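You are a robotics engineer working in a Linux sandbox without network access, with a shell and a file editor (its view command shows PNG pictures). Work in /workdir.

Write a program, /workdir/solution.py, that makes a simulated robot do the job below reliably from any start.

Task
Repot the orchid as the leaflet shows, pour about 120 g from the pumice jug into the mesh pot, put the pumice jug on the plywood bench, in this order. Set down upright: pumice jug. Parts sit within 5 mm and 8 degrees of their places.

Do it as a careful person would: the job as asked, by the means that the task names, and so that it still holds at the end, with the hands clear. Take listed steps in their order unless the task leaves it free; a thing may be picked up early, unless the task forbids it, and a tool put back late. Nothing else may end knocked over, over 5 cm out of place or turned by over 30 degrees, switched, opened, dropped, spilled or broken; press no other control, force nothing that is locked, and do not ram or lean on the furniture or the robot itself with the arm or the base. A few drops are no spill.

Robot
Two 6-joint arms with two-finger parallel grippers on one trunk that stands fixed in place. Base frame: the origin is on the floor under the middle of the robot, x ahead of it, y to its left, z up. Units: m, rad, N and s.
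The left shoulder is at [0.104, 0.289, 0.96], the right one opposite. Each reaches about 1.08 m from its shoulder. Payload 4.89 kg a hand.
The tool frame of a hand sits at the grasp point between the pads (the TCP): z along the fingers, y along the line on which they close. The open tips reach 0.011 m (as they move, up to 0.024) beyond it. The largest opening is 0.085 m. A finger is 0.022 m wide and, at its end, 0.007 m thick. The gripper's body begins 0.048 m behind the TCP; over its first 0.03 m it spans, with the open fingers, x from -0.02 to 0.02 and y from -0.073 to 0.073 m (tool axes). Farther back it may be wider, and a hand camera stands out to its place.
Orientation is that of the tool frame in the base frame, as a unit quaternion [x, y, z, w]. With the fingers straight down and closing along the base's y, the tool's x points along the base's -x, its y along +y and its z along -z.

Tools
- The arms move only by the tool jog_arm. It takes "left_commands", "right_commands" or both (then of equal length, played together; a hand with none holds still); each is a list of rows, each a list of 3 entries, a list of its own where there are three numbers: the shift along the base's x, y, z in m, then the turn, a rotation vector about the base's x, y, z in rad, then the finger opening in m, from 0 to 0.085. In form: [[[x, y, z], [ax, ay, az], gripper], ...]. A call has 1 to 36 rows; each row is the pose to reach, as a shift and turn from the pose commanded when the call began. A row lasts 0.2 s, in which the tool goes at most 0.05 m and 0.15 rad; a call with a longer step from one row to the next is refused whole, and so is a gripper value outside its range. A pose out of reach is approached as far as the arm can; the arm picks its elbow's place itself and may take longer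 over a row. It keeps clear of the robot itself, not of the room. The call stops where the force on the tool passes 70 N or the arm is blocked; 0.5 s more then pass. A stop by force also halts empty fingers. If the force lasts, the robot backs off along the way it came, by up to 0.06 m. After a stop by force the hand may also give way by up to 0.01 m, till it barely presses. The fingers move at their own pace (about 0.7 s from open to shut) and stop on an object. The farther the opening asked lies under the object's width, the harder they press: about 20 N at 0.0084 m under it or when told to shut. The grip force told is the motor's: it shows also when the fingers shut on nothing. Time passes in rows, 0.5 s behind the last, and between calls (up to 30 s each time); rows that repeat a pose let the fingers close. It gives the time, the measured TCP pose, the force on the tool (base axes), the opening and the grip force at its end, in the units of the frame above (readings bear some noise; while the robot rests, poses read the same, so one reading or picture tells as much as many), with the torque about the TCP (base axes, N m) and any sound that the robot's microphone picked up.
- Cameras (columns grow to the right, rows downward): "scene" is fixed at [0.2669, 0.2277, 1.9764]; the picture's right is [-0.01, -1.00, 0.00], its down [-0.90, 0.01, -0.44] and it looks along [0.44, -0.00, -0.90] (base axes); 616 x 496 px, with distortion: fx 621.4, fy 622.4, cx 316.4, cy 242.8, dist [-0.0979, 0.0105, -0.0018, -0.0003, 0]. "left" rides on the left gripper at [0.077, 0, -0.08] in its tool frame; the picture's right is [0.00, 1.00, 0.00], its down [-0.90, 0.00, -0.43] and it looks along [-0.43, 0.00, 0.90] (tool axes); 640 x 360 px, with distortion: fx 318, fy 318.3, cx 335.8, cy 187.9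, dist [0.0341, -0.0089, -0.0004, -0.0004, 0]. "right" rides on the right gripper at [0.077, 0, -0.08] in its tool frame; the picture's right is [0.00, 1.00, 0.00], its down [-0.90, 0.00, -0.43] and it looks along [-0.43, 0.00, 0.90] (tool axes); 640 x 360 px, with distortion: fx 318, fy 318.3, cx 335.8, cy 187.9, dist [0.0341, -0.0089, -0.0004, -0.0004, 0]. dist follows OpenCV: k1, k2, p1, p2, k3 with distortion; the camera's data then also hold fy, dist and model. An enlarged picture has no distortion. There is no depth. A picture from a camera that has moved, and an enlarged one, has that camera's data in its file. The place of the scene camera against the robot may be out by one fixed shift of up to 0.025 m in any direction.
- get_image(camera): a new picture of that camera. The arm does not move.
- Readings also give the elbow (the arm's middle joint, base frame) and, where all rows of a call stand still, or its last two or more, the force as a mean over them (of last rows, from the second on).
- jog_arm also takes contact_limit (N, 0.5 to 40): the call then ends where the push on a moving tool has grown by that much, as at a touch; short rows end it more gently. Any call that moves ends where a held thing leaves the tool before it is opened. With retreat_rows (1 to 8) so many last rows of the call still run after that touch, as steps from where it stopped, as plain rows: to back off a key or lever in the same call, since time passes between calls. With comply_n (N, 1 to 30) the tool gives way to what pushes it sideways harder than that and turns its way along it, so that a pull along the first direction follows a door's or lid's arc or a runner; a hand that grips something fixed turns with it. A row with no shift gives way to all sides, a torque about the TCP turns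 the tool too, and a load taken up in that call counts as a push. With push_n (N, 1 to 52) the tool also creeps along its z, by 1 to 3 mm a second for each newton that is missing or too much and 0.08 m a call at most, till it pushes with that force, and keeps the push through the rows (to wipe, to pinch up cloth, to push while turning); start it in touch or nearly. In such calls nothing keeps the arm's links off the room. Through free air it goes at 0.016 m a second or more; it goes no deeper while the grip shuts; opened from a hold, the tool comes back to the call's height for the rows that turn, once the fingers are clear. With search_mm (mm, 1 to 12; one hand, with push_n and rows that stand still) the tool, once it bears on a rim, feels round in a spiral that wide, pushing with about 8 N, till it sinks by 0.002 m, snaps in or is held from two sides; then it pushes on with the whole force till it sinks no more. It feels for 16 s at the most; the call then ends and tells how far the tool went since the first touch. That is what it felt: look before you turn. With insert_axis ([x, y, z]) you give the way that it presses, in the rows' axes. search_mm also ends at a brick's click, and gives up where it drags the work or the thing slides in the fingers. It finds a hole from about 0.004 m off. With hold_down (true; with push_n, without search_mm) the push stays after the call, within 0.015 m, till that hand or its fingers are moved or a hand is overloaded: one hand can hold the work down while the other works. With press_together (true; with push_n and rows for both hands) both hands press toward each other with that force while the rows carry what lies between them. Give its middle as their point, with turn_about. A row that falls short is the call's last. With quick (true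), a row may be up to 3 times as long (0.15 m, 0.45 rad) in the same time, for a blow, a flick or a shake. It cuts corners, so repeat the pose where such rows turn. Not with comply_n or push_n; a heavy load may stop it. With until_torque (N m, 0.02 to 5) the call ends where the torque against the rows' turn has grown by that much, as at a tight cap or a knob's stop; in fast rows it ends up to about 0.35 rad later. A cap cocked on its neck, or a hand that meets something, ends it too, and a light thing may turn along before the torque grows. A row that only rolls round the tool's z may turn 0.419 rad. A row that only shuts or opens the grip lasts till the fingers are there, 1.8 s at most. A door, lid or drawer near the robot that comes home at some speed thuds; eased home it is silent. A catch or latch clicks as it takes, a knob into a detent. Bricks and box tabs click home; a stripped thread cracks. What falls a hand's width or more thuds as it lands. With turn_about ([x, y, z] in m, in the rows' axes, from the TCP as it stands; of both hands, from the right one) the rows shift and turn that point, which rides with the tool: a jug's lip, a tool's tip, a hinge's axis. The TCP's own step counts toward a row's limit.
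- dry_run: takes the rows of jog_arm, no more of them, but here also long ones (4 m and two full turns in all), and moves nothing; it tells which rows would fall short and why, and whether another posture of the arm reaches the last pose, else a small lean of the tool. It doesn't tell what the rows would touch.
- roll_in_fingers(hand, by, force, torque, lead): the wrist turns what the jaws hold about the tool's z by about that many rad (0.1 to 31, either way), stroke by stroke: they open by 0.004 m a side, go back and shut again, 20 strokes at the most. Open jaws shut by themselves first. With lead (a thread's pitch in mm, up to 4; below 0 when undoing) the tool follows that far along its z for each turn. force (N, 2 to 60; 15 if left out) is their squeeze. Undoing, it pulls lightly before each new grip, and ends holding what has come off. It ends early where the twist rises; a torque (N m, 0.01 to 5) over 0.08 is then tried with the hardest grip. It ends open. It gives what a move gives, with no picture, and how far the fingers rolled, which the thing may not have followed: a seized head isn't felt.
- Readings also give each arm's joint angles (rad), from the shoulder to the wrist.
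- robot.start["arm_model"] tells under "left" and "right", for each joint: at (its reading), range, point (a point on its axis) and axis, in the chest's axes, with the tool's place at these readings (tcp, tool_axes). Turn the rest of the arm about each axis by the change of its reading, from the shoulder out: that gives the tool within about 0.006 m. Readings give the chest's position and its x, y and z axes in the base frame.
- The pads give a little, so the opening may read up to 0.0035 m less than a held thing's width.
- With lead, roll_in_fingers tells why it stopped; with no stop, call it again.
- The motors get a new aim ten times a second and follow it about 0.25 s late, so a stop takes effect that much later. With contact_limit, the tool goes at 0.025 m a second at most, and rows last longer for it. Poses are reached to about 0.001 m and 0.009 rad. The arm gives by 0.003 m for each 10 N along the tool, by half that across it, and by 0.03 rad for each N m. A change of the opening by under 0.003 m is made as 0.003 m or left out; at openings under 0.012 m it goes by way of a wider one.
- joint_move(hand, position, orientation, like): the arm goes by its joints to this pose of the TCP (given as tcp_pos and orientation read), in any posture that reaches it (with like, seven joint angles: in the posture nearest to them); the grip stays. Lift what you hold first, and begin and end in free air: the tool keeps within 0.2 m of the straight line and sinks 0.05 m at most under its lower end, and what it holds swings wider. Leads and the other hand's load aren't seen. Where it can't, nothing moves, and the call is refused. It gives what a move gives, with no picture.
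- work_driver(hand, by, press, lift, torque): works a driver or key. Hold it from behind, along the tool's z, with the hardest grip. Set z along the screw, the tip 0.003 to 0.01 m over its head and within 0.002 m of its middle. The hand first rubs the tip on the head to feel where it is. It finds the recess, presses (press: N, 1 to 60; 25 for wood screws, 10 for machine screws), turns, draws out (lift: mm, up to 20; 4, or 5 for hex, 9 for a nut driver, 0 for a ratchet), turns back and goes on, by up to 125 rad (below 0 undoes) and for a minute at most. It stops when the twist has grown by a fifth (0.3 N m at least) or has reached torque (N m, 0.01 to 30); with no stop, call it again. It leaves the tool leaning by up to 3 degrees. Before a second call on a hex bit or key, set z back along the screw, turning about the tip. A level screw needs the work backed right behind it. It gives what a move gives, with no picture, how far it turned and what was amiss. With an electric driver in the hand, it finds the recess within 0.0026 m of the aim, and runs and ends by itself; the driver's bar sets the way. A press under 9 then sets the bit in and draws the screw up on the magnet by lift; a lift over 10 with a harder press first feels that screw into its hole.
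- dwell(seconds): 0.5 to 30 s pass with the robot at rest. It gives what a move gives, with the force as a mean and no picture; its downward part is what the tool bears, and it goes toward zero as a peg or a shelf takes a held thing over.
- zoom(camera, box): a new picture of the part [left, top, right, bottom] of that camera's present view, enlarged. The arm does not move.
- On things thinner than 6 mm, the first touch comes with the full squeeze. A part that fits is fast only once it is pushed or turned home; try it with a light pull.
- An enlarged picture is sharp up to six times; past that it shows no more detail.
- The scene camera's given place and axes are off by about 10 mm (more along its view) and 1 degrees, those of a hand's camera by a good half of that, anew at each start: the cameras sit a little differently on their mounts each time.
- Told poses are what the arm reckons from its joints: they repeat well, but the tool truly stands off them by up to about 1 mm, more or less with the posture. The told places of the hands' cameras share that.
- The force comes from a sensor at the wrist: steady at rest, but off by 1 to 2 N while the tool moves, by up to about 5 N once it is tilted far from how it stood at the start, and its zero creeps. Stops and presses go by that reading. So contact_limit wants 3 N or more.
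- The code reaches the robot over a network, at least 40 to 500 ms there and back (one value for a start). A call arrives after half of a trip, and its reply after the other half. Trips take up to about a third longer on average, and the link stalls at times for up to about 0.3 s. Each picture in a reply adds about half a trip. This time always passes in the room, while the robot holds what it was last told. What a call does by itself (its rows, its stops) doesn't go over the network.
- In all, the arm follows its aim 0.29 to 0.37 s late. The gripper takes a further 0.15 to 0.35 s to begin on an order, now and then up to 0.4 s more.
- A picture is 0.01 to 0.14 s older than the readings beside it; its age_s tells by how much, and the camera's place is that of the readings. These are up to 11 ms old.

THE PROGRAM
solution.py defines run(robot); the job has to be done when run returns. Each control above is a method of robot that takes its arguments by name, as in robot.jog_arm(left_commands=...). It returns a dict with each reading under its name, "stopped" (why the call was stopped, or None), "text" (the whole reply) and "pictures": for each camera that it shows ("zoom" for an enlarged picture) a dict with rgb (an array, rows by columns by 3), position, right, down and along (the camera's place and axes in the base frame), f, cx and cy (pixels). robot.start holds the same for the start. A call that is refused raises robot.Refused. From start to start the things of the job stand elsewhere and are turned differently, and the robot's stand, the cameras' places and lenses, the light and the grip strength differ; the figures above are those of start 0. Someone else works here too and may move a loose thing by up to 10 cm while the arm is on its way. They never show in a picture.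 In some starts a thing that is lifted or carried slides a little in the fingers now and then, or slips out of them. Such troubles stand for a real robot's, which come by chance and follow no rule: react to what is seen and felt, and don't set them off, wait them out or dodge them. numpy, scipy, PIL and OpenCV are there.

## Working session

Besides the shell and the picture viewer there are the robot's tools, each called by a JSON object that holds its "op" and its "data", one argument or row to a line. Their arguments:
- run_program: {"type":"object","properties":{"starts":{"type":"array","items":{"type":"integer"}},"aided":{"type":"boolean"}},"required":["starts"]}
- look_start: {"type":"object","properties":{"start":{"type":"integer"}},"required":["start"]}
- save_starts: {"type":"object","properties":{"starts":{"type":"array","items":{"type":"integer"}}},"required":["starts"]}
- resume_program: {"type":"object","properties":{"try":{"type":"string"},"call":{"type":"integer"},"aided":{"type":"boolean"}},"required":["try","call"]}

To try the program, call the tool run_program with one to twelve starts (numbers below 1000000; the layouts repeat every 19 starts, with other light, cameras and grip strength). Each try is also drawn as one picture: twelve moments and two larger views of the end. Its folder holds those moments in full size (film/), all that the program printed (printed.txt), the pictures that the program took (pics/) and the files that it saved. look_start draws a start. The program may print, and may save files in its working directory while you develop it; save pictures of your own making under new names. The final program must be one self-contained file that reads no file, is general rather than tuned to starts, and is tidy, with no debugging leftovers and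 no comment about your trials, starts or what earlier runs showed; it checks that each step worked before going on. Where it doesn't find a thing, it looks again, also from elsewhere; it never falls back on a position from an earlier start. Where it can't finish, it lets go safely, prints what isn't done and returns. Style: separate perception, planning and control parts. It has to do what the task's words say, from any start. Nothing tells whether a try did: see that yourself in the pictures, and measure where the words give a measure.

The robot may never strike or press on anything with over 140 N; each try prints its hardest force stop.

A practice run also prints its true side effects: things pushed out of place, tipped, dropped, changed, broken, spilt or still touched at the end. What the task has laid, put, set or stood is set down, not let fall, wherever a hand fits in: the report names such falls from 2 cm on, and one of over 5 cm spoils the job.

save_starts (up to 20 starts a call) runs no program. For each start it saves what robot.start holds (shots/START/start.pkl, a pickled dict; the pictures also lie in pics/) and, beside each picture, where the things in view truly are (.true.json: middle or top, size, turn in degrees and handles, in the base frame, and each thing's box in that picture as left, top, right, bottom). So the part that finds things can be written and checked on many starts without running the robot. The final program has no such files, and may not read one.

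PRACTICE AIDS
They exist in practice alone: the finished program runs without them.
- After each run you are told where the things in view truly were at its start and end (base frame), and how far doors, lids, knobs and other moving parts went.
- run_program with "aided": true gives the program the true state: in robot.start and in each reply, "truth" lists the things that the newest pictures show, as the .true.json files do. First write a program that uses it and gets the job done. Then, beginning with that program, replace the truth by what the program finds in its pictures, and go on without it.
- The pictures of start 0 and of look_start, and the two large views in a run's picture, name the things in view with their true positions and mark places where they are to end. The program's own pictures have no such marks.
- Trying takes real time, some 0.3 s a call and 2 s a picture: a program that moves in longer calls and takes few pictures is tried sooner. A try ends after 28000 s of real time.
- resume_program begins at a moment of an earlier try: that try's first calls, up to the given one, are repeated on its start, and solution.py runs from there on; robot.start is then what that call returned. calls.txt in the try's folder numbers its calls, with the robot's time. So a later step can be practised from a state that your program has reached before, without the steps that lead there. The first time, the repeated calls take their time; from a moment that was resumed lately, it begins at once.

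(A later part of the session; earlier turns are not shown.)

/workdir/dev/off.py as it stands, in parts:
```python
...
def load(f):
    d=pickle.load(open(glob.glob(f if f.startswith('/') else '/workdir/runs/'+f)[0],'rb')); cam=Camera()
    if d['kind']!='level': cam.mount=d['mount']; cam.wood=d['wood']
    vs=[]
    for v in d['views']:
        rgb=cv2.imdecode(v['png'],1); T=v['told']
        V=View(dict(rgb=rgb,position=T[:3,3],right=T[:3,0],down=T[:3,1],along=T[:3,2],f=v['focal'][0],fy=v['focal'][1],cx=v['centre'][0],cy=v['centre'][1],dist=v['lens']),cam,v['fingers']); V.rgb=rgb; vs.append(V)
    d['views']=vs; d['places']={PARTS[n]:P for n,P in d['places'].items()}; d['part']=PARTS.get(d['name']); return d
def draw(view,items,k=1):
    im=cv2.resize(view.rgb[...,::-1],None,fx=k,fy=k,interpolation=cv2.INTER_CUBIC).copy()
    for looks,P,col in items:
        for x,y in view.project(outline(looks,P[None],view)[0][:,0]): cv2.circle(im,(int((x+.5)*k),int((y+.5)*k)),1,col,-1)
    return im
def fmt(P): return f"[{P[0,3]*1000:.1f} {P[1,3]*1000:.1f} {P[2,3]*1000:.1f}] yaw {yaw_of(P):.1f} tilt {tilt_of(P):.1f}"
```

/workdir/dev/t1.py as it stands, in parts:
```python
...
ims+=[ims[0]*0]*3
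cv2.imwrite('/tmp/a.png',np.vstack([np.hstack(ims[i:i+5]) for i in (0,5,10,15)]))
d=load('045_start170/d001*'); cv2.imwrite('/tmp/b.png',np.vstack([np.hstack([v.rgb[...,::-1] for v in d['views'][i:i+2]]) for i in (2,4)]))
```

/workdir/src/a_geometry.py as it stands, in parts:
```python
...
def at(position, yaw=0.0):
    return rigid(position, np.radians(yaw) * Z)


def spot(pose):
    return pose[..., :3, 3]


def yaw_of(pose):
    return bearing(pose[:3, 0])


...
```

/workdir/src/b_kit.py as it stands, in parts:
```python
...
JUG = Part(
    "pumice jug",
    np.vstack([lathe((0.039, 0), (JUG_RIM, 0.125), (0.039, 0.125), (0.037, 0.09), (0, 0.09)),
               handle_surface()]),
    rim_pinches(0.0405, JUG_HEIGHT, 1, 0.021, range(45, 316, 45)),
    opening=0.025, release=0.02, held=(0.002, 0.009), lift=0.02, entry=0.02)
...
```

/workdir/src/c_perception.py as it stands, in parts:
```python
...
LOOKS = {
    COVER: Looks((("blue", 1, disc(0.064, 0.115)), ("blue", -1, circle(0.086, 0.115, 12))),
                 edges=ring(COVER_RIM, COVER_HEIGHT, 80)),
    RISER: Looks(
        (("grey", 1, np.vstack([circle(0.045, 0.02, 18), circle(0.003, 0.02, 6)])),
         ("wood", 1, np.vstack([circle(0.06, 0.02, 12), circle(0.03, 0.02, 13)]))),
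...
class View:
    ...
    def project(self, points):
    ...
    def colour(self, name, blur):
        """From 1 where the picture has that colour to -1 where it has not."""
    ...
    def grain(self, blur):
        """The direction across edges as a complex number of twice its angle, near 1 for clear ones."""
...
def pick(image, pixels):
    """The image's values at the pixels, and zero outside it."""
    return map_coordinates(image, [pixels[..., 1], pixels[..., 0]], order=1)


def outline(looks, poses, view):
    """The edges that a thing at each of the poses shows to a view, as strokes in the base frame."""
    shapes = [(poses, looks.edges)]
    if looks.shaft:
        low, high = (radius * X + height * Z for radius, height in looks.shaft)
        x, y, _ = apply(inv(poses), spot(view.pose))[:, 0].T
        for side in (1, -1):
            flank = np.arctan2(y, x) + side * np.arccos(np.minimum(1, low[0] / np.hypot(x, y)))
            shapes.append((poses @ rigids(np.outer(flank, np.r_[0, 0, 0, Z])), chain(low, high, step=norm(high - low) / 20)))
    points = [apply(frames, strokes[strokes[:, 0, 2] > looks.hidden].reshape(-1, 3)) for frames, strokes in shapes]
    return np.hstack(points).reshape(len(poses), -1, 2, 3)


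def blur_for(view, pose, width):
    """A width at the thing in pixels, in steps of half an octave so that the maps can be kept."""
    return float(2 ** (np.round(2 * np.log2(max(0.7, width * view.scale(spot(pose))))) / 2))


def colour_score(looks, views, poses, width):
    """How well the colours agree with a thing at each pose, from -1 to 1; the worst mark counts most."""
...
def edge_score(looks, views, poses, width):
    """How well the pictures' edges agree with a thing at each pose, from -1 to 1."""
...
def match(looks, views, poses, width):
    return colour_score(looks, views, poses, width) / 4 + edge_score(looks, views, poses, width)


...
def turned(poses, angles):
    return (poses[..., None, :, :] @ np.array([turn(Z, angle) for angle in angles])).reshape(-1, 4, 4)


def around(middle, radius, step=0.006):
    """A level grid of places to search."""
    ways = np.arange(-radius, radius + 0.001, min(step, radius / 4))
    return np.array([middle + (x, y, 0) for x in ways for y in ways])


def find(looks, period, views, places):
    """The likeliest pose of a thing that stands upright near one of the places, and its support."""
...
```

{"op": "run_program", "data": {
  "starts": [201,202,203,204,206,207]
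}}

```text
start 201: the program ran to its end; ended at 1009 s after 316 calls; force stops 0; side effects: none; picture: runs/051_start201/film.png
truly, at the start (base frame, m): pot riser middle [0.649, -0.005, 0.75], turned 52.0 degrees; mesh pot middle [0.802, 0.0, 0.793], turned -4.0 degrees; air cone middle [0.617, 0.156, 0.764], turned 55.0 degrees; potbound orchid middle [0.736, 0.392, 0.869], turned -122.0 degrees; green cane middle [0.638, 0.349, 0.846], turned -90.0 degrees; water level gauge middle [0.635, 0.301, 0.791], turned -90.0 degrees; yellow name tag middle [0.636, 0.251, 0.791], turned -90.0 degrees; pumice jug middle [0.618, -0.142, 0.803], turned 177.0 degrees; plywood bench top [0.86, -0.179, 0.74], turned -90.0 degrees; green riser middle [0.65, -0.306, 0.807], turned -90.0 degrees; red riser middle [0.65, -0.254, 0.784], turned -90.0 degrees; blue riser middle [0.65, -0.358, 0.799], turned -90.0 degrees; yellow riser middle [0.65, -0.41, 0.792], turned -90.0 degrees; outgrown clear pot middle [0.734, 0.389, 0.776], turned -122.0 degrees; yellow mist nozzle middle [0.78, -0.244, 0.755], turned -90.0 degrees
truly, at the end (base frame, m): mesh pot middle [0.779, 0.162, 0.821], turned -89.0 degrees; potbound orchid middle [0.781, 0.165, 0.902], turned -91.0 degrees; green cane middle [0.826, 0.163, 0.932], turned -68.0 degrees; water level gauge middle [0.759, 0.121, 0.877], turned -93.0 degrees; yellow name tag middle [0.756, 0.206, 0.887], turned -151.0 degrees; pumice jug middle [0.587, -0.155, 0.803], turned 166.0 degrees; plywood bench top [0.86, -0.179, 0.74], turned -90.0 degrees; blue riser middle [0.65, -0.358, 0.799], turned -90.0 degrees; yellow riser middle [0.65, -0.41, 0.792], turned -90.0 degrees; green riser middle [0.65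, -0.306, 0.807], turned -90.0 degrees; pressure gauge middle [0.65, -0.462, 0.771], turned -90.0 degrees; red riser middle [0.65, -0.254, 0.784], turned -90.0 degrees
Done; about 128 g were poured.

start 202: the program ran to its end; ended at 894 s after 284 calls; force stops 0; side effects: none; picture: runs/051_start202/film.png
truly, at the start (base frame, m): pot riser middle [0.701, 0.028, 0.75], turned -34.0 degrees; mesh pot middle [0.856, -0.014, 0.793], turned -172.0 degrees; air cone middle [0.791, 0.28, 0.764], turned 96.0 degrees; potbound orchid middle [0.964, 0.358, 0.869], turned -88.0 degrees; green cane middle [0.738, 0.348, 0.846], turned -90.0 degrees; water level gauge middle [0.735, 0.301, 0.791], turned -90.0 degrees; yellow name tag middle [0.736, 0.251, 0.791], turned -90.0 degrees; pumice jug middle [0.722, -0.144, 0.803], turned -85.0 degrees; plywood bench top [0.96, -0.179, 0.74], turned -90.0 degrees
truly, at the end (base frame, m): mesh pot middle [0.881, 0.161, 0.821], turned -91.0 degrees; potbound orchid middle [0.884, 0.164, 0.902], turned -93.0 degrees; green cane middle [0.929, 0.16, 0.932], turned -89.0 degrees; water level gauge middle [0.859, 0.121, 0.877], turned -94.0 degrees; yellow name tag middle [0.861, 0.202, 0.887], turned -153.0 degrees; pumice jug middle [0.686, -0.153, 0.803], turned 167.0 degrees; plywood bench top [0.96, -0.179, 0.74], turned -90.0 degrees; blue riser middle [0.75, -0.358, 0.799], turned -90.0 degrees; yellow riser middle [0.75, -0.41, 0.792], turned -90.0 degrees; green riser middle [0.75, -0.306, 0.807], turned -90.0 degrees; pressure gauge middle [0.75, -0.462, 0.771], turned -90.0 degrees
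Done; about 117 g were poured.

start 203: the program ran to its end; ended at 1050 s after 325 calls; force stops 0; side effects: none; picture: runs/051_start203/film.png
truly, at the start (base frame, m): pot riser middle [0.585, 0.079, 0.75], turned -85.0 degrees; mesh pot middle [0.805, -0.102, 0.793], turned 19.0 degrees; air cone middle [0.659, 0.185, 0.764], turned -51.0 degrees; potbound orchid middle [0.836, 0.354, 0.869], turned -75.0 degrees; green cane middle [0.638, 0.348, 0.846], turned -90.0 degrees; water level gauge middle [0.635, 0.301, 0.791], turned -90.0 degrees; yellow name tag middle [0.636, 0.251, 0.791], turned -90.0 degrees; pumice jug middle [0.617, -0.147, 0.803], turned -13.0 degrees; plywood bench top [0.86, -0.179, 0.74], turned -90.0 degrees; glazed cover pot middle [0.78, 0.161, 0.798], turned -90.0 degrees; outgrown clear pot middle [0.837, 0.35, 0.776], turned -75.0 degrees; green riser middle [0.65, -0.306, 0.807], turned -90.0 degrees; red riser middle [0.65, -0.254, 0.784], turned -90.0 degrees; blue riser middle [0.65, -0.358, 0.799], turned -90.0 degrees
truly, at the end (base frame, m): mesh pot middle [0.782, 0.158, 0.821], turned -87.0 degrees; potbound orchid middle [0.785, 0.162, 0.902], turned -88.0 degrees; green cane middle [0.831, 0.163, 0.932], turned -84.0 degrees; water level gauge middle [0.763, 0.117, 0.877], turned -83.0 degrees; yellow name tag middle [0.759, 0.198, 0.887], turned -149.0 degrees; pumice jug middle [0.588, -0.161, 0.803], turned 156.0 degrees; plywood bench top [0.86, -0.179, 0.74], turned -90.0 degrees; blue riser middle [0.65, -0.358, 0.799], turned -90.0 degrees; yellow riser middle [0.65, -0.41, 0.792], turned -90.0 degrees; green riser middle [0.65, -0.306, 0.807], turned -90.0 degrees
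Done; about 120 g were poured.

start 204: the program ran to its end; ended at 814 s after 272 calls; force stops 0; side effects: none; picture: runs/051_start204/film.png
truly, at the start (base frame, m): pot riser middle [0.668, 0.067, 0.75], turned -65.0 degrees; mesh pot middle [0.88, 0.016, 0.793], turned -90.0 degrees; air cone middle [0.666, 0.181, 0.764], turned 46.0 degrees; potbound orchid middle [0.846, 0.405, 0.869], turned -87.0 degrees; green cane middle [0.688, 0.399, 0.846], turned -90.0 degrees; water level gauge middle [0.685, 0.351, 0.791], turned -90.0 degrees; yellow name tag middle [0.686, 0.301, 0.791], turned -90.0 degrees; pumice jug middle [0.688, -0.08, 0.803], turned 88.0 degrees; plywood bench top [0.91, -0.129, 0.74], turned -90.0 degrees
truly, at the end (base frame, m): mesh pot middle [0.83, 0.214, 0.821], turned -87.0 degrees; potbound orchid middle [0.832, 0.217, 0.902], turned -87.0 degrees; green cane middle [0.877, 0.217, 0.932], turned -85.0 degrees; water level gauge middle [0.811, 0.173, 0.877], turned -86.0 degrees; yellow name tag middle [0.806, 0.254, 0.887], turned -149.0 degrees; pumice jug middle [0.636, -0.103, 0.803], turned 159.0 degrees; plywood bench top [0.91, -0.129, 0.74], turned -90.0 degrees; blue riser middle [0.7, -0.308, 0.799], turned -90.0 degrees; green riser middle [0.7, -0.256, 0.807], turned -90.0 degrees
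While placing the orchid: the orchid is not in the hand.
Done; about 121 g were poured.

start 206: the program ran to its end; ended at 951 s after 301 calls; force stops 0; side effects: none; picture: runs/051_start206/film.png
truly, at the start (base frame, m): pot riser middle [0.596, 0.01, 0.75], turned -8.0 degrees; mesh pot middle [0.764, -0.059, 0.793], turned 92.0 degrees; air cone middle [0.559, 0.143, 0.764], turned 42.0 degrees; potbound orchid middle [0.73, 0.391, 0.869], turned -119.0 degrees; green cane middle [0.588, 0.349, 0.846], turned -90.0 degrees; water level gauge middle [0.585, 0.301, 0.791], turned -90.0 degrees; yellow name tag middle [0.586, 0.251, 0.791], turned -90.0 degrees; pumice jug middle [0.57, -0.152, 0.803], turned -130.0 degrees; plywood bench top [0.81, -0.179, 0.74], turned -90.0 degrees; green riser middle [0.6, -0.306, 0.807], turned -90.0 degrees; red riser middle [0.6, -0.254, 0.784], turned -90.0 degrees; blue riser middle [0.6, -0.358, 0.799], turned -90.0 degrees; yellow riser middle [0.6, -0.41, 0.792], turned -90.0 degrees; yellow mist nozzle middle [0.73, -0.244, 0.755], turned -90.0 degrees; green mist nozzle middle [0.73, -0.299, 0.755], turned -90.0 degrees; pressure gauge middle [0.6, -0.462, 0.771], turned -90.0 degrees
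truly, at the end (base frame, m): mesh pot middle [0.73, 0.163, 0.821], turned -90.0 degrees; potbound orchid middle [0.733, 0.168, 0.902], turned -89.0 degrees; green cane middle [0.778, 0.162, 0.932], turned -88.0 degrees; water level gauge middle [0.709, 0.122, 0.877], turned -90.0 degrees; yellow name tag middle [0.708, 0.203, 0.887], turned -152.0 degrees; pumice jug middle [0.564, -0.149, 0.803], turned 151.0 degrees; plywood bench top [0.81, -0.179, 0.74], turned -90.0 degrees; blue riser middle [0.6, -0.358, 0.799], turned -90.0 degrees; yellow riser middle [0.6, -0.41, 0.792], turned -90.0 degrees; green riser middle [0.6, -0.306, 0.807], turned -90.0 degrees; pressure gauge middle [0.6, -0.462, 0.771], turned -90.0 degrees; red riser middle [0.6, -0.254, 0.784], turned -90.0 degrees
Done; about 119 g were poured.

start 207: the program ran to its end; ended at 711 s after 225 calls; force stops 0; side effects: none; picture: runs/051_start207/film.png
truly, at the start (base frame, m): pot riser middle [0.572, 0.082, 0.75], turned -126.0 degrees; mesh pot middle [0.885, -0.053, 0.793], turned 168.0 degrees; air cone middle [0.747, -0.11, 0.764], turned 18.0 degrees; potbound orchid middle [0.703, 0.374, 0.869], turned -112.0 degrees; green cane middle [0.588, 0.349, 0.846], turned -90.0 degrees; water level gauge middle [0.585, 0.301, 0.791], turned -90.0 degrees; yellow name tag middle [0.586, 0.251, 0.791], turned -90.0 degrees; pumice jug middle [0.565, -0.144, 0.803], turned 31.0 degrees; plywood bench top [0.81, -0.179, 0.74], turned -90.0 degrees; green riser middle [0.6, -0.306, 0.807], turned -90.0 degrees; red riser middle [0.6, -0.254, 0.784], turned -90.0 degrees; blue riser middle [0.6, -0.358, 0.799], turned -90.0 degrees; outgrown clear pot middle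 [0.701, 0.37, 0.776], turned -112.0 degrees; yellow riser middle [0.6, -0.41, 0.792], turned -90.0 degrees; yellow mist nozzle middle [0.73, -0.244, 0.755], turned -90.0 degrees; glazed cover pot middle [0.73, 0.161, 0.798], turned -90.0 degrees
truly, at the end (base frame, m): mesh pot middle [0.729, 0.162, 0.821], turned -89.0 degrees; air cone middle [0.729, 0.16, 0.796], turned 20.0 degrees; potbound orchid middle [0.73, 0.165, 0.902], turned -90.0 degrees; green cane middle [0.776, 0.16, 0.932], turned -88.0 degrees; water level gauge middle [0.709, 0.122, 0.877], turned -69.0 degrees; yellow name tag middle [0.705, 0.204, 0.887], turned -151.0 degrees; pumice jug middle [0.566, -0.144, 0.803], turned 29.0 degrees; plywood bench top [0.81, -0.179, 0.74], turned -90.0 degrees; blue riser middle [0.6, -0.358, 0.799], turned -90.0 degrees; yellow riser middle [0.6, -0.41, 0.792], turned -90.0 degrees; green riser middle [0.6, -0.306, 0.807], turned -90.0 degrees; pressure gauge middle [0.6, -0.462, 0.771], turned -90.0 degrees; red riser middle [0.6, -0.254, 0.784], turned -90.0 degrees
While placing the air cone: the air cone is not in the hand.
While pouring the pumice: the fingers met something on their way to the pumice jug.
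While pouring the pumice: the fingers met something on their way to the pumice jug.
While pouring the pumice: the fingers met something on their way to the pumice jug.
While pouring the pumice: the fingers met something on their way to the pumice jug.
Not done: pouring the pumice, setting the jug down
```

```bash
cd /workdir; cut -c1-230 runs/051_start207/log.txt
```

```text
   38 search cover pot [726.2 161.6 738.9] yaw 0.0 tilt 0.0 su 0.25
   38 search riser [570.8 82.1 725.9] yaw 54.2 tilt 0.0 su 0.40
   38 search mesh pot [886.5 -57.0 726.5] yaw -101.8 tilt 0.0 su 0.47
   38 search orchid [703.3 374.5 735.5] yaw -111.8 tilt 1.3 su 0.47
   38 search pumice jug [546.4 -156.2 732.7] yaw 31.2 tilt 0.0 su 0.45
   38 search air cone [746.5 -112.2 730.4] yaw 8.0 tilt 0.0 su 0.77
   38 search cane [583.0 352.5 738.1] yaw 14.0 tilt 2.1 su 0.80
   38 search name tag [582.4 251.5 738.0] yaw 179.8 tilt 1.3 su 0.81
  124 mount [ 8.  -1.2 -9.3] [-7.2 -1.1  4.9] edges [468.  532.  739.4] cover [729.5 161.6 739.4] yaw 0.0 tilt 0.0
  140 align [ 1.3  0.7 -2. ] [-1.8  0.6 -0.5] 0.80 0.85 0.80 0.80 0.80 0.79
  152 look riser [572.2 83.0 738.2] yaw 54.4 tilt 0.0 su 0.83
  164   took riser w 0.0027 F 36.7 tool [551.8 85.5 801.6] yaw 174.3 tilt 170.1
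  168   held riser [-0.8  0.6  1.8] ang 0.5 su 0.85
  179   lowered riser feels 2 [ 2.8 -3.1  4.5] tilt 1
  189 look riser [732.3 159.2 747.3] yaw 30.0 tilt 0.0 su 0.85 SEAT [-2.4 -2.8 -0.1] -0.0 True
  195 look mesh pot [884.7 -52.4 738.8] yaw -102.4 tilt 0.0 su 0.85
  214   took mesh pot w 0.0027 F 36.6 tool [822.9 -54.0 882.9] yaw 92.6 tilt 171.4
  224   held mesh pot [-1.1  0.3  3.9] ang 0.9 su 0.79
  231   lowered mesh pot feels 2 [0.8 0.6 1.2] tilt 0
  240 look mesh pot [729.4 162.8 767.2] yaw 2.1 tilt 0.0 su 0.80 SEAT [-0.1  1.2 -0.2] 2.1 True
  244 look air cone [747.3 -109.0 738.8] yaw 13.9 tilt 0.0 su 0.95
  260 MISHAP the air cone is not in the hand | w 0.0125 [746.6 -109.0 788.7] yaw -60.9 tilt 179.7 None
  273 MISSED air cone [747.3 -109.0 738.8] yaw 13.9 tilt 0.0 su 0.05 0.20 0.00
  281 MISSED air cone [747.3 -109.0 738.8] yaw 13.9 tilt 0.0 su 0.00 0.00 0.00
  317 search air cone [773.4 -46.6 739.2] yaw 14.0 tilt 0.0 su 0.88
  329 look air cone [773.5 -46.3 740.0] yaw 14.5 tilt 0.0 su 0.98
  347   took air cone w 0.022 F 36.8 tool [772.4 -46.2 819.4] yaw -60.7 tilt 179.7
  351   held air cone [-0.5  0.7 -3.5] ang 1.4 su 0.73
  359   lowered air cone feels 2 [-1.1  0.2 -2.1] tilt 0
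  374 look air cone [728.9 160.3 771.9] yaw 11.8 tilt 0.0 su 0.96 0.74 SEAT [ 0.8 -0.9  1.2] -2.2 True
  387 look orchid [703.6 376.5 740.1] yaw -111.9 tilt 0.1 su 0.76
  404   took orchid w 0.027 F 38.9 tool [697.4 362.2 1024.8] yaw 68.4 tilt 179.7
  408   held orchid [ 1.3  1.2 -0.9] ang 0.9 su 0.66
  416   lowered orchid feels 2 [ 0.4 -0.2  2.7] tilt 0
  437 look orchid [729.7 160.7 772.3] yaw -89.8 tilt 0.0 su 0.83 0.61 SEAT [1.  0.8 0.8] -1.2 True
  452 look cane [584.5 351.4 745.5] yaw 14.0 tilt 2.1 su 0.95
  467   took cane w 0.0068 F 41.2 tool [589.1 346.9 989.0] yaw 179.3 tilt 177.7
  479   lowered cane feels 2 [-0.5 -0.1  0.3] tilt 0
  505 look cane [775.4 162.2 831.4] yaw 14.0 tilt 1.2 su 0.98 0.69 SEAT [ 0.  -0.5 -0.4] -2.3 True
  523 look gauge [584.5 301.4 745.6] yaw -0.0 tilt 0.2 su 0.92
  537   took gauge w 0.0122 F 24.9 tool [570.9 302.1 883.3] yaw -179.9 tilt 155.4
  549   lowered gauge feels 2 [ 0.1 -0.1 -0.8] tilt 0
  564 look gauge [709.0 122.5 832.1] yaw -0.0 tilt 0.1 su 0.87 0.70 SEAT [0.4 0.6 0.4] -1.2 True
  577 look name tag [584.6 251.6 744.8] yaw 178.3 tilt 1.1 su 1.00
  594   took name tag w 0.0019 F 35.7 tool [585.8 231.8 880.2] yaw -92.8 tilt 145.3
  605   lowered name tag feels 2 [0.1 0.2 0.7] tilt 0
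  620 look name tag [704.9 204.1 841.9] yaw 125.3 tilt 0.3 su 0.92 0.74 SEAT [ 0.3 -0.2  0.2] 5.9 True
  626 look pumice jug [548.9 -152.8 739.6] yaw 0.0 tilt 0.0 su 0.76
  640 MISHAP the fingers met something on their way to the pumice jug | w 0.0247 [578.3 -122.9 912.6] yaw 135.1 tilt 178.8 None
  647 look pumice jug [548.6 -152.6 739.4] yaw -1.4 tilt 0.0 su 0.72
  662 MISHAP the fingers met something on their way to the pumice jug | w 0.0251 [578.2 -124.5 912.1] yaw 133.5 tilt 178.9 None
  668 look pumice jug [548.7 -152.5 739.4] yaw -0.6 tilt 0.0 su 0.72
  683 MISHAP the fingers met something on their way to the pumice jug | w 0.0255 [577.7 -123.9 912.8] yaw 134.5 tilt 178.8 None
  689 look pumice jug [548.8 -152.4 739.3] yaw -0.1 tilt 0.0 su 0.67
  704 MISHAP the fingers met something on their way to the pumice jug | w 0.0251 [577.8 -123.3 913.2] yaw 135.1 tilt 179.3 None
```

View /workdir/runs/051_start207/film.png

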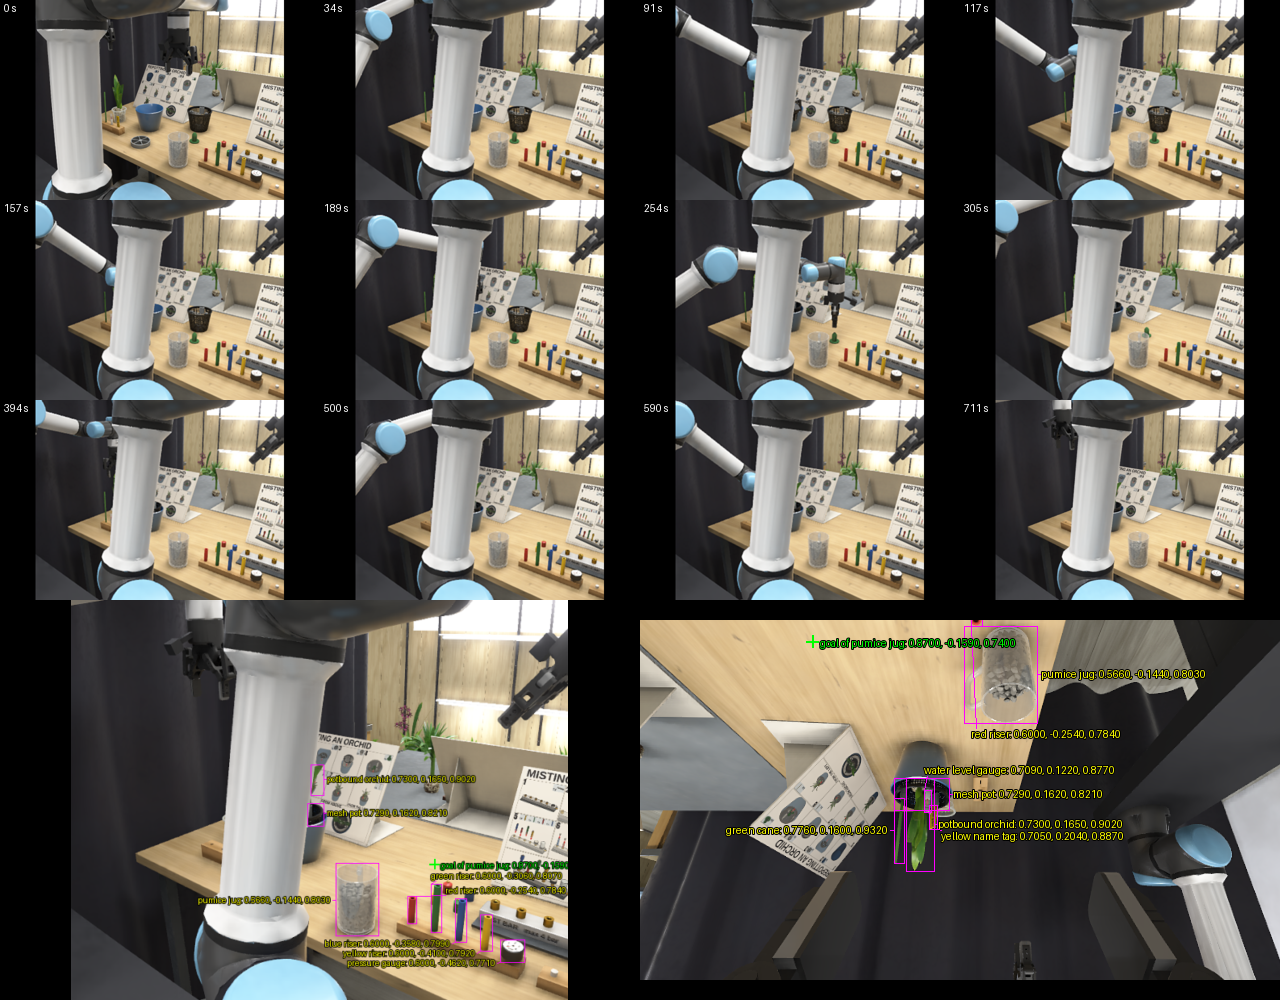

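```bash
cd /workdir/dev; python3 - <<'EOF'
from off import *
fs=sorted(glob.glob('/workdir/runs/051_start207/*look_pumice*')); ims=[]
for f in fs[:2]:
    d=load(f); v=d['views'][0]; P=d['places'][JUG]; ims.append(draw(v,[(LOOKS[JUG],P,(0,0,255))]))
    g=v.colour('grey',1.0); ims.append(cv2.cvtColor(np.uint8((g+1)*127),cv2.COLOR_GRAY2BGR))
    T=turned(at(spot(P)),range(0,360,2)); 
    for w in (0.003,0.0014):
        c=colour_score(LOOKS[JUG],[v],T,w); e=edge_score(LOOKS[JUG],[v],T,w); print(w,'col',(c[:24:2]*100).round(),'edge',(e[:24:2]*100).round(1))
cv2.imwrite('/tmp/a.png',np.vstack([np.hstack(ims[:2]),np.hstack(ims[2:])]))
EOF
```

```text
0.003 col [ 4.  4.  3. -0. -1.  3. 11. 37. 39. 31.  5. -6.] edge [31.5 31.1 23.1 19.6 20.1 21.  20.8 21.5 21.7 20.6 20.6 20.2]
0.0014 col [ 4.  4.  2. -0. -2.  4.  4. 38. 39. 29.  4. -7.] edge [34.1 32.2 22.8 21.7 21.2 21.9 22.3 22.5 22.8 21.6 22.3 21. ]
0.003 col [ 3.  3.  2. -1. -2.  0. 13. 42. 41. 30.  5. -8.] edge [31.8 30.4 23.6 20.4 20.4 21.4 21.2 21.9 22.  21.2 21.4 21.1]
0.0014 col [  4.   3.   2.  -0.  -1.   1.   6.  42.  41.  29.   5. -10.] edge [34.1 31.5 25.  22.4 20.4 23.  22.6 22.9 22.3 22.6 23.4 22.1]
```

View /tmp/a.png

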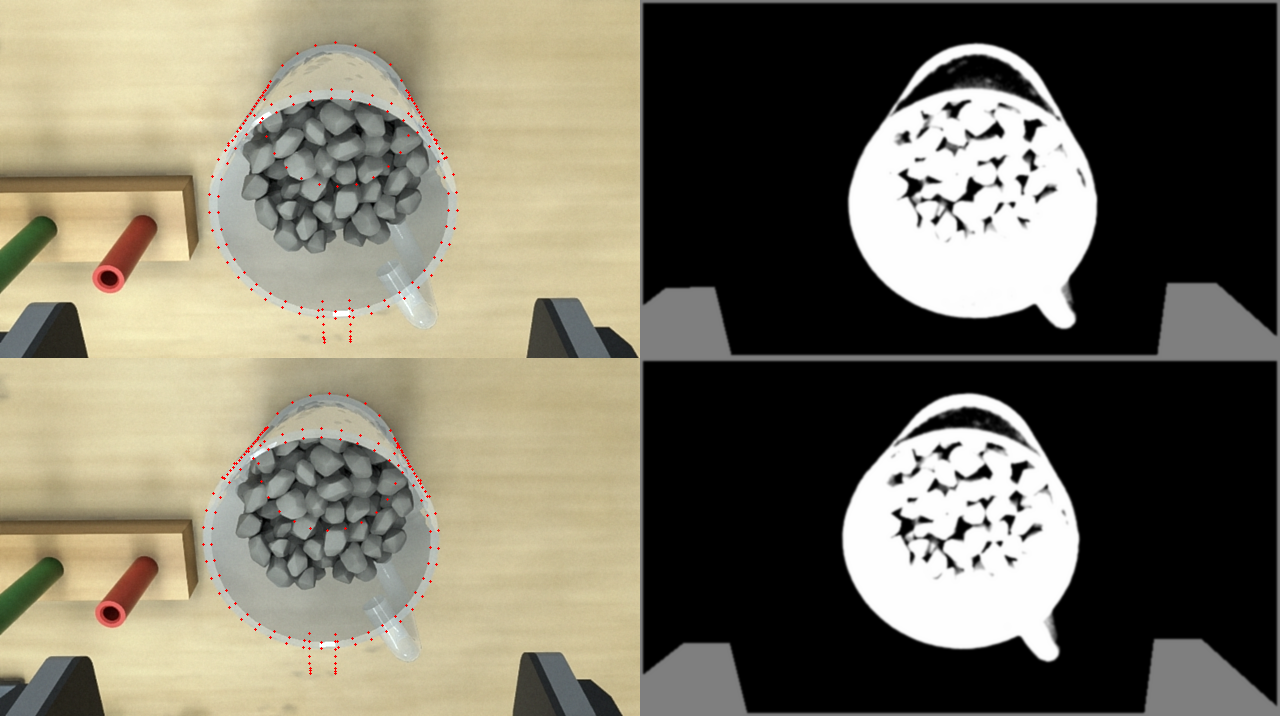

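```bash
cd /workdir/dev; python3 - <<'EOF'
from off import *
d=load('051_start207/*look_pumice*'.replace('*look',sorted(glob.glob('/workdir/runs/051_start207/*look_pumice*'))[0].split('/')[-1][:4]+'*look')); v=d['views'][0]; P=d['places'][JUG]
T=turned(at(spot(P)),range(0,360,2)); e=edge_score(LOOKS[JUG],[v],T,0.0014); print((e[::2]*100).round())
for a in (0,4,8,30):
    Q=at(spot(P),a)[None]; s,t=np.moveaxis(v.project(outline(LOOKS[JUG],Q,v)),2,0); al=(t-s)@[1,1j]; g=pick(v.grain(blur_for(v,Q[0],0.0014)),s); r=-(g*(al.conj()/abs(al))**2).real[0]
    print(a,len(r),[round(r[i:j].mean(),2) for i,j in ((0,40),(40,80),(80,104),(104,len(r)-40),(len(r)-40,len(r)-20),(len(r)-20,len(r)))], r[104:len(r)-40].round(2))
print(len(LOOKS[JUG].edges))
EOF
```

```text
[34. 32. 23. 22. 21. 22. 22. 22. 23. 22. 22. 21. 22. 22. 24. 23. 24. 25. 26. 26. 26. 28. 27. 29. 29. 31. 30. 29. 30. 29. 29. 28. 29. 28. 28. 28. 29. 29. 28. 28. 27. 28. 25. 26. 26. 26. 26. 26. 28.
 28. 30. 31. 33. 32. 32. 32. 30. 30. 29. 31. 30. 32. 33. 34. 35. 33. 34. 32. 31. 29. 28. 27. 27. 30. 29. 31. 30. 31. 29. 29. 28. 28. 28. 27. 28. 28. 27. 27. 30. 33.]
0 160 [np.float64(0.36), np.float64(0.46), np.float64(0.18), np.float64(-0.16), np.float64(0.47), np.float64(0.53)] [-0.1 -0.4 -0.4 -0.2 -0.1 -0.2 -0.2 -0.2 -0.  -0.4 -0.3 -0.1  0.  -0.  -0.1 -0.1]
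4 160 [np.float64(0.36), np.float64(0.47), np.float64(0.17), np.float64(-0.15), np.float64(0.47), np.float64(0.53)] [-0.1 -0.3 -0.3 -0.1 -0.2 -0.   0.  -0.  -0.1 -0.4 -0.3 -0.1 -0.  -0.1 -0.1 -0.2]
8 160 [np.float64(0.35), np.float64(0.45), np.float64(0.21), np.float64(-0.16), np.float64(0.47), np.float64(0.53)] [-0.1 -0.5 -0.5 -0.1 -0.   0.1  0.  -0.  -0.1 -0.4 -0.3 -0.1 -0.  -0.1 -0.1 -0.1]
30 160 [np.float64(0.37), np.float64(0.47), np.float64(0.18), np.float64(0.17), np.float64(0.47), np.float64(0.53)] [ 0.1 -0.4 -0.   0.2  0.2  0.2  0.3  0.3  0.2  0.   0.5  0.4  0.3  0.2  0.2  0. ]
120
```

```bash
cd /workdir; sed -i 's/x, y, _ = apply(inv(poses), spot(view.pose))\[:, 0\].T/x, y, _ = spot(inv(poses) @ view.pose).T/' src/c_perception.py; grep -n "apply(" src/*.py | grep -v "^src/b_kit" | cut -c1-170; cd dev; python3 - <<'EOF'
from off import *
for f in sorted(glob.glob('/workdir/runs/051*/*look_pumice*')):
    d=load(f); V=d['views']; P=d['places'][JUG]; Q,su=find(LOOKS[JUG],360,V,around(spot(P),0.024))
    T=turned(at(spot(Q),yaw_of(Q)),range(0,360,2)); m=match(LOOKS[JUG],V,T,0.0014)
    print(f.split('/')[3][-3:],round(yaw_of(P),1),fmt(Q),round(su,2),'peak %.3f next %.3f'%(m[0],m[8:-8].max()))
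EOF
```

```text
src/a_geometry.py:85:def apply(pose, points):
src/c_perception.py:20:    return chain(*apply(TAG_SLOT @ at(MESH_HEIGHT * Z), corners[[0, 1, 2, 3, 0]]))
src/c_perception.py:45:            apply(turn(Z, spoke), chain((0.012, y, 0.02), (0.04, y, 0.02), step=0.007))
src/c_perception.py:93:    return [apply(tool, np.array([(x, side * (opening / 2 + y), finger_tip(opening) + z)
src/c_perception.py:139:        return self.focal[0] / np.maximum(apply(inv(self.pose), points)[..., 2], 0.02)
src/c_perception.py:226:    points = [apply(frames, strokes[strokes[:, 0, 2] > looks.hidden].reshape(-1, 3)) for frames, strokes in shapes]
src/c_perception.py:241:            pixels = view.project(apply(poses, points))
src/c_perception.py:351:    seen, eye = inv(tool) @ pose, apply(inv(tool), spot(view.pose))
src/c_perception.py:352:    sight = eye - apply(seen, JUG_HEIGHT / 2 * Z)
src/c_perception.py:368:                seen.append((parts.index(part), view.told, apply(inv(view.pose) @ pose, tops[part])))
src/c_perception.py:372:            pairs = [(apply(inv(told @ mount), middles[k]), local) for k, told, local in seen]
src/c_perception.py:376:        start = np.r_[np.zeros(6), np.ravel([apply(places[part], tops[part]) for part in parts])]
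src/c_perception.py:398:            points = apply(pose, part.surface)
src/c_perception.py:442:                           view.project(apply(pose, cells))))
src/d_planning.py:102:        points, arm = apply(poses, hand[:, :3]), self.arm.solve(poses)[2]
src/d_planning.py:109:            gap = np.minimum(gap, self.gaps(apply(poses, load), 0.004))
src/d_planning.py:150:        a, b = apply(start, pivot), apply(end, pivot)
src/d_planning.py:236:    itself = Space(space.arm, space.bench, [apply(pose, part.surface)])
src/d_planning.py:275:    return apply(held, part.surface[first])
src/d_planning.py:341:    middle = at(apply(held, JUG_HEIGHT / 2 * Z))
src/f_job.py:44:        clouds = [apply(pose, part.surface) for part, pose in self.places.items() if part not in without]
src/f_job.py:80:        points = apply(self.places[part], part.surface)
src/f_job.py:165:        pose, support = fit(bare(part), [self.arm.picture(apply(guess, part.surface))], guess,
src/f_job.py:230:            seen, support = held_pose(part, arm.picture(apply(arm.pose() @ held, part.surface)), arm.pose(), held)
src/f_job.py:321:            sightings.append((COVER, self.watcher.picture(apply(cover, COVER.surface))))
src/f_job.py:339:        seen, support = hanging_pose(self.watcher.picture(apply(tool @ self.held, JUG.surface)), tool, self.held)
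src/f_job.py:340:        slide = norm(apply(seen, HANDLE_CORNER) - apply(self.taken.held, HANDLE_CORNER))
src/f_job.py:360:                views.append(self.watcher.picture(apply(SHOWING, circle(0.06, JUG_HEIGHT, 12))))
201 177.2 [637.3 -142.9 739.0] yaw 177.2 tilt 0.0 0.84 peak 0.530 next 0.403
201 -169.4 [632.9 -143.9 739.0] yaw -169.4 tilt 0.0 0.86 peak 0.503 next 0.365
201 165.9 [605.1 -159.9 738.9] yaw 155.0 tilt 0.0 0.82 peak 0.491 next 0.359
201 166.0 [609.6 -158.8 738.7] yaw -38.7 tilt 0.0 0.2 peak 0.111 next 0.060
202 -84.0 [720.4 -125.5 738.5] yaw -84.0 tilt 0.0 0.78 peak 0.458 next 0.367
202 167.7 [704.7 -156.5 738.4] yaw 167.8 tilt 0.0 0.76 peak 0.518 next 0.423
202 167.3 [703.6 -157.0 738.8] yaw -46.7 tilt 0.0 0.32 peak 0.124 next 0.125
203 -13.6 [598.4 -142.6 739.6] yaw -13.6 tilt 0.0 0.84 peak 0.463 next 0.357
203 152.1 [604.2 -160.9 738.8] yaw 152.1 tilt 0.0 0.83 peak 0.519 next 0.405
203 150.3 [604.4 -162.6 739.2] yaw 150.3 tilt 0.0 0.82 peak 0.514 next 0.403
203 156.2 [606.1 -168.5 739.1] yaw 156.2 tilt 0.0 0.76 peak 0.511 next 0.404
203 156.0 [618.9 -162.7 739.7] yaw -43.1 tilt 0.0 0.13 peak 0.080 next 0.012
204 87.8 [689.0 -98.8 738.6] yaw 87.8 tilt 0.0 0.84 peak 0.478 next 0.392
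204 159.5 [653.8 -110.2 738.7] yaw 159.5 tilt 0.0 0.82 peak 0.521 next 0.419
204 159.4 [660.2 -111.6 738.5] yaw 138.9 tilt 0.0 0.24 peak 0.127 next 0.112
206 -130.4 [582.8 -137.4 739.8] yaw -130.3 tilt 0.0 0.79 peak 0.403 next 0.360
206 151.4 [581.5 -158.8 739.5] yaw 151.4 tilt 0.0 0.81 peak 0.483 next 0.375
206 160.6 [578.1 -151.9 739.6] yaw -28.1 tilt 0.0 0.13 peak 0.051 next 0.044
207 0.0 [548.9 -152.9 739.5] yaw 31.2 tilt 0.0 0.79 peak 0.475 next 0.358
207 -1.4 [548.6 -152.6 739.4] yaw 30.8 tilt 0.0 0.78 peak 0.477 next 0.363
207 -0.6 [548.7 -152.5 739.4] yaw 30.6 tilt 0.0 0.8 peak 0.475 next 0.364
207 -0.1 [548.8 -152.4 739.3] yaw 26.3 tilt 0.0 0.7 peak 0.461 next 0.361
```

```bash
cd /workdir; for s in 201 202 203 204 206; do echo == $s; grep "MISHAP\|MISSED\|NOT THERE\|POURED\|LOOSE\|False\|look pumice\|took pumice\|lowered pumice\|mount\|align\|feels [3-9]" runs/051_start$s/log.txt | cut -c1-150; done
```

```text
== 201
  134 mount [-3.2 -1.5 -5.9] [-0.8  1.2 -4.8] edges [516.  532.  739.5] cover [779.8 161.4 739.5] yaw 0.0 tilt 0.0
  151 align [-4.1 -0.5 -2.9] [-2.7 -0.9 -1.2] 0.80 0.91 0.80 0.84 0.80 0.82
  570 look pumice jug [637.2 -142.9 739.1] yaw 177.2 tilt 0.0 su 0.84
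  588   took pumice jug w 0.0109 F 43.4 tool [571.1 -138.7 865.0] yaw 177.7 tilt 95.2
  602 POURED 0.0 level 67.7
  701 POURED 81.9 level 34.5
  769 POURED 104.2 level 25.5
  832 POURED 114.5 level 21.3
  846    jug slid [15.2  0.6] swing 21.6 su 0.71 tilt 73.1 LOOSE
  858   lowered pumice jug feels 1 [0.1 0.8 7.1] tilt 14
  871 look pumice jug [632.9 -143.9 739.0] yaw -169.4 tilt 0.0 su 0.86
  889   took pumice jug w 0.0053 F 41.3 tool [609.8 -177.5 887.3] yaw 145.5 tilt 179.2
  898   lowered pumice jug feels 2 [-0.  -0.3  0.1] tilt 0
  910 look pumice jug [605.0 -159.9 739.0] yaw 165.9 tilt 0.0 su 0.74
  928   took pumice jug w 0.0109 F 43.7 tool [540.5 -143.4 864.2] yaw -14.2 tilt 80.0
  972 POURED 127.6 level 16.0
  988   lowered pumice jug feels 2 [-0.1 -0.1  3. ] tilt 1
 1003 look pumice jug [606.0 -159.8 738.9] yaw 166.0 tilt 0.0 su 0.79
== 202
  131 mount [-1.8 -3.2 -9.4] [-6.1  1.2 -2.6] edges [612.  532.  739.2] cover [879.6 160.8 739.2] yaw 0.0 tilt 0.0
  148 align [ 3.8 -2.7  5.3] [ 0.1  1.  -0.5] 0.94 0.78 0.94 0.78 0.94 0.78
  574 look pumice jug [720.2 -125.5 739.1] yaw -84.0 tilt 0.0 su 0.77
  592   took pumice jug w 0.0041 F 41.1 tool [680.1 -129.2 887.3] yaw -84.4 tilt 179.3
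  605   lowered pumice jug feels 2 [0.6 0.5 1.2] tilt 0
  614 look pumice jug [704.6 -156.5 738.6] yaw 167.7 tilt 0.0 su 0.74
  632   took pumice jug w 0.0109 F 44.9 tool [638.5 -142.4 862.4] yaw -11.8 tilt 75.3
  646 POURED 0.0 level 74.3
  743 POURED 98.5 level 34.5
  804 POURED 110.1 level 29.8
  859 POURED 116.5 level 27.2
  874   lowered pumice jug feels 2 [-0.4 -0.1  1.2] tilt 0
  889 look pumice jug [703.9 -157.0 738.5] yaw 167.3 tilt 0.0 su 0.89
== 203
  130 mount [ 4.6 -1.3 -0.3] [-2.5 -0.2  1.3] edges [516.  532.  739.7] cover [779.2 160.8 739.7] yaw 0.0 tilt 0.0
  147 align [-0.3 -1.3  3.8] [-6.8  1.9 -2.7] 0.90 0.74 0.90 0.69 0.90 0.71
  582 look pumice jug [598.3 -142.6 739.8] yaw -13.6 tilt 0.0 su 0.83
  604   took pumice jug w 0.0053 F 19.4 tool [632.8 -121.0 887.7] yaw -58.8 tilt 179.2
  620   lowered pumice jug feels 2 [-0.4  0.6  1. ] tilt 0
  632 look pumice jug [604.1 -160.9 739.0] yaw 152.1 tilt 0.0 su 0.83
  651   took pumice jug w 0.0109 F 20.6 tool [546.4 -130.5 864.8] yaw -22.8 tilt 90.0
  665 POURED 0.0 level 80.9
  705   lowered pumice jug feels 2 [-0.5  0.4  1.8] tilt 1
  718 look pumice jug [604.4 -162.6 739.1] yaw 150.3 tilt 0.0 su 0.82
  736   took pumice jug w 0.0109 F 21.1 tool [548.2 -130.8 865.6] yaw 146.6 tilt 90.5
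  758 POURED 2.2 level 80.0
  798   lowered pumice jug feels 2 [ 0.7 -0.6  1.9] tilt 0
  810 look pumice jug [606.1 -168.5 739.1] yaw 156.2 tilt 0.0 su 0.76
  829   took pumice jug w 0.0109 F 20.8 tool [545.2 -141.9 864.5] yaw -26.5 tilt 85.5
  851 POURED 5.9 level 78.5
  950 POURED 100.8 level 40.1
 1014 POURED 119.9 level 32.4
 1029   lowered pumice jug feels 2 [-0.1  0.1  1.6] tilt 0
 1044 look pumice jug [605.3 -168.8 739.1] yaw 156.0 tilt 0.0 su 0.80
== 204
  126 mount [ 7.6 -0.3  2.2] [1.4 1.8 4.6] edges [564.  592.  739.7] cover [830.7 212.2 739.7] yaw 0.0 tilt 0.0
  142 align [ 9.9 -1.  -3.8] [-5.7 -2.4 -3.8] 0.85 0.91 0.90 0.80 0.86 0.81
  314 MISHAP the orchid is not in the hand | w 0.016 [846.5 385.7 999.2] yaw 93.0 tilt 179.8 stopped in row 10 (left hand): the held thing left the to
  568 look pumice jug [688.9 -98.8 739.0] yaw 87.8 tilt 0.0 su 0.84
  589   took pumice jug w 0.0049 F 27.4 tool [661.8 -69.0 886.5] yaw 42.7 tilt 179.1
  599   lowered pumice jug feels 2 [ 0.4 -0.6 -0.1] tilt 0
  610 look pumice jug [653.7 -110.2 738.9] yaw 159.5 tilt 0.0 su 0.82
  627   took pumice jug w 0.0106 F 29.3 tool [591.8 -86.5 864.5] yaw -19.8 tilt 85.1
  640 POURED 0.0 level 82.0
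  733 POURED 113.1 level 36.2
  781 POURED 121.3 level 32.9
  795   lowered pumice jug feels 2 [-0.1  0.7  2.4] tilt 0
  808 look pumice jug [654.5 -109.7 738.7] yaw 159.4 tilt 0.0 su 0.82
== 206
  133 mount [ 3.3 -3.2  0.3] [-3.6  2.1  2.1] edges [468.  532.  739.9] cover [730.3 161.8 739.9] yaw 0.0 tilt 0.0
  149 align [-0.5  1.1 -6.6] [0.8 2.2 0.8] 0.85 0.81 0.84 0.85 0.84 0.84
  580 look pumice jug [582.8 -137.4 739.9] yaw -130.4 tilt 0.0 su 0.79
  597   took pumice jug w 0.0052 F 34.6 tool [585.6 -177.3 887.7] yaw -175.3 tilt 179.4
  607   lowered pumice jug feels 2 [-0.5  0.3  0.7] tilt 0
  619 look pumice jug [581.4 -158.8 739.6] yaw 151.4 tilt 0.0 su 0.81
  636   took pumice jug w 0.0109 F 35.8 tool [523.3 -126.9 865.4] yaw 152.5 tilt 95.0
  650 POURED 0.0 level 73.8
  747 POURED 90.4 level 37.2
  814 POURED 109.9 level 29.3
  868 POURED 114.1 level 27.6
  916 POURED 118.6 level 25.7
  932   lowered pumice jug feels 2 [-0.3  0.6  1.6] tilt 1
  945 look pumice jug [581.4 -158.0 739.4] yaw 160.6 tilt 0.0 su 0.77
```

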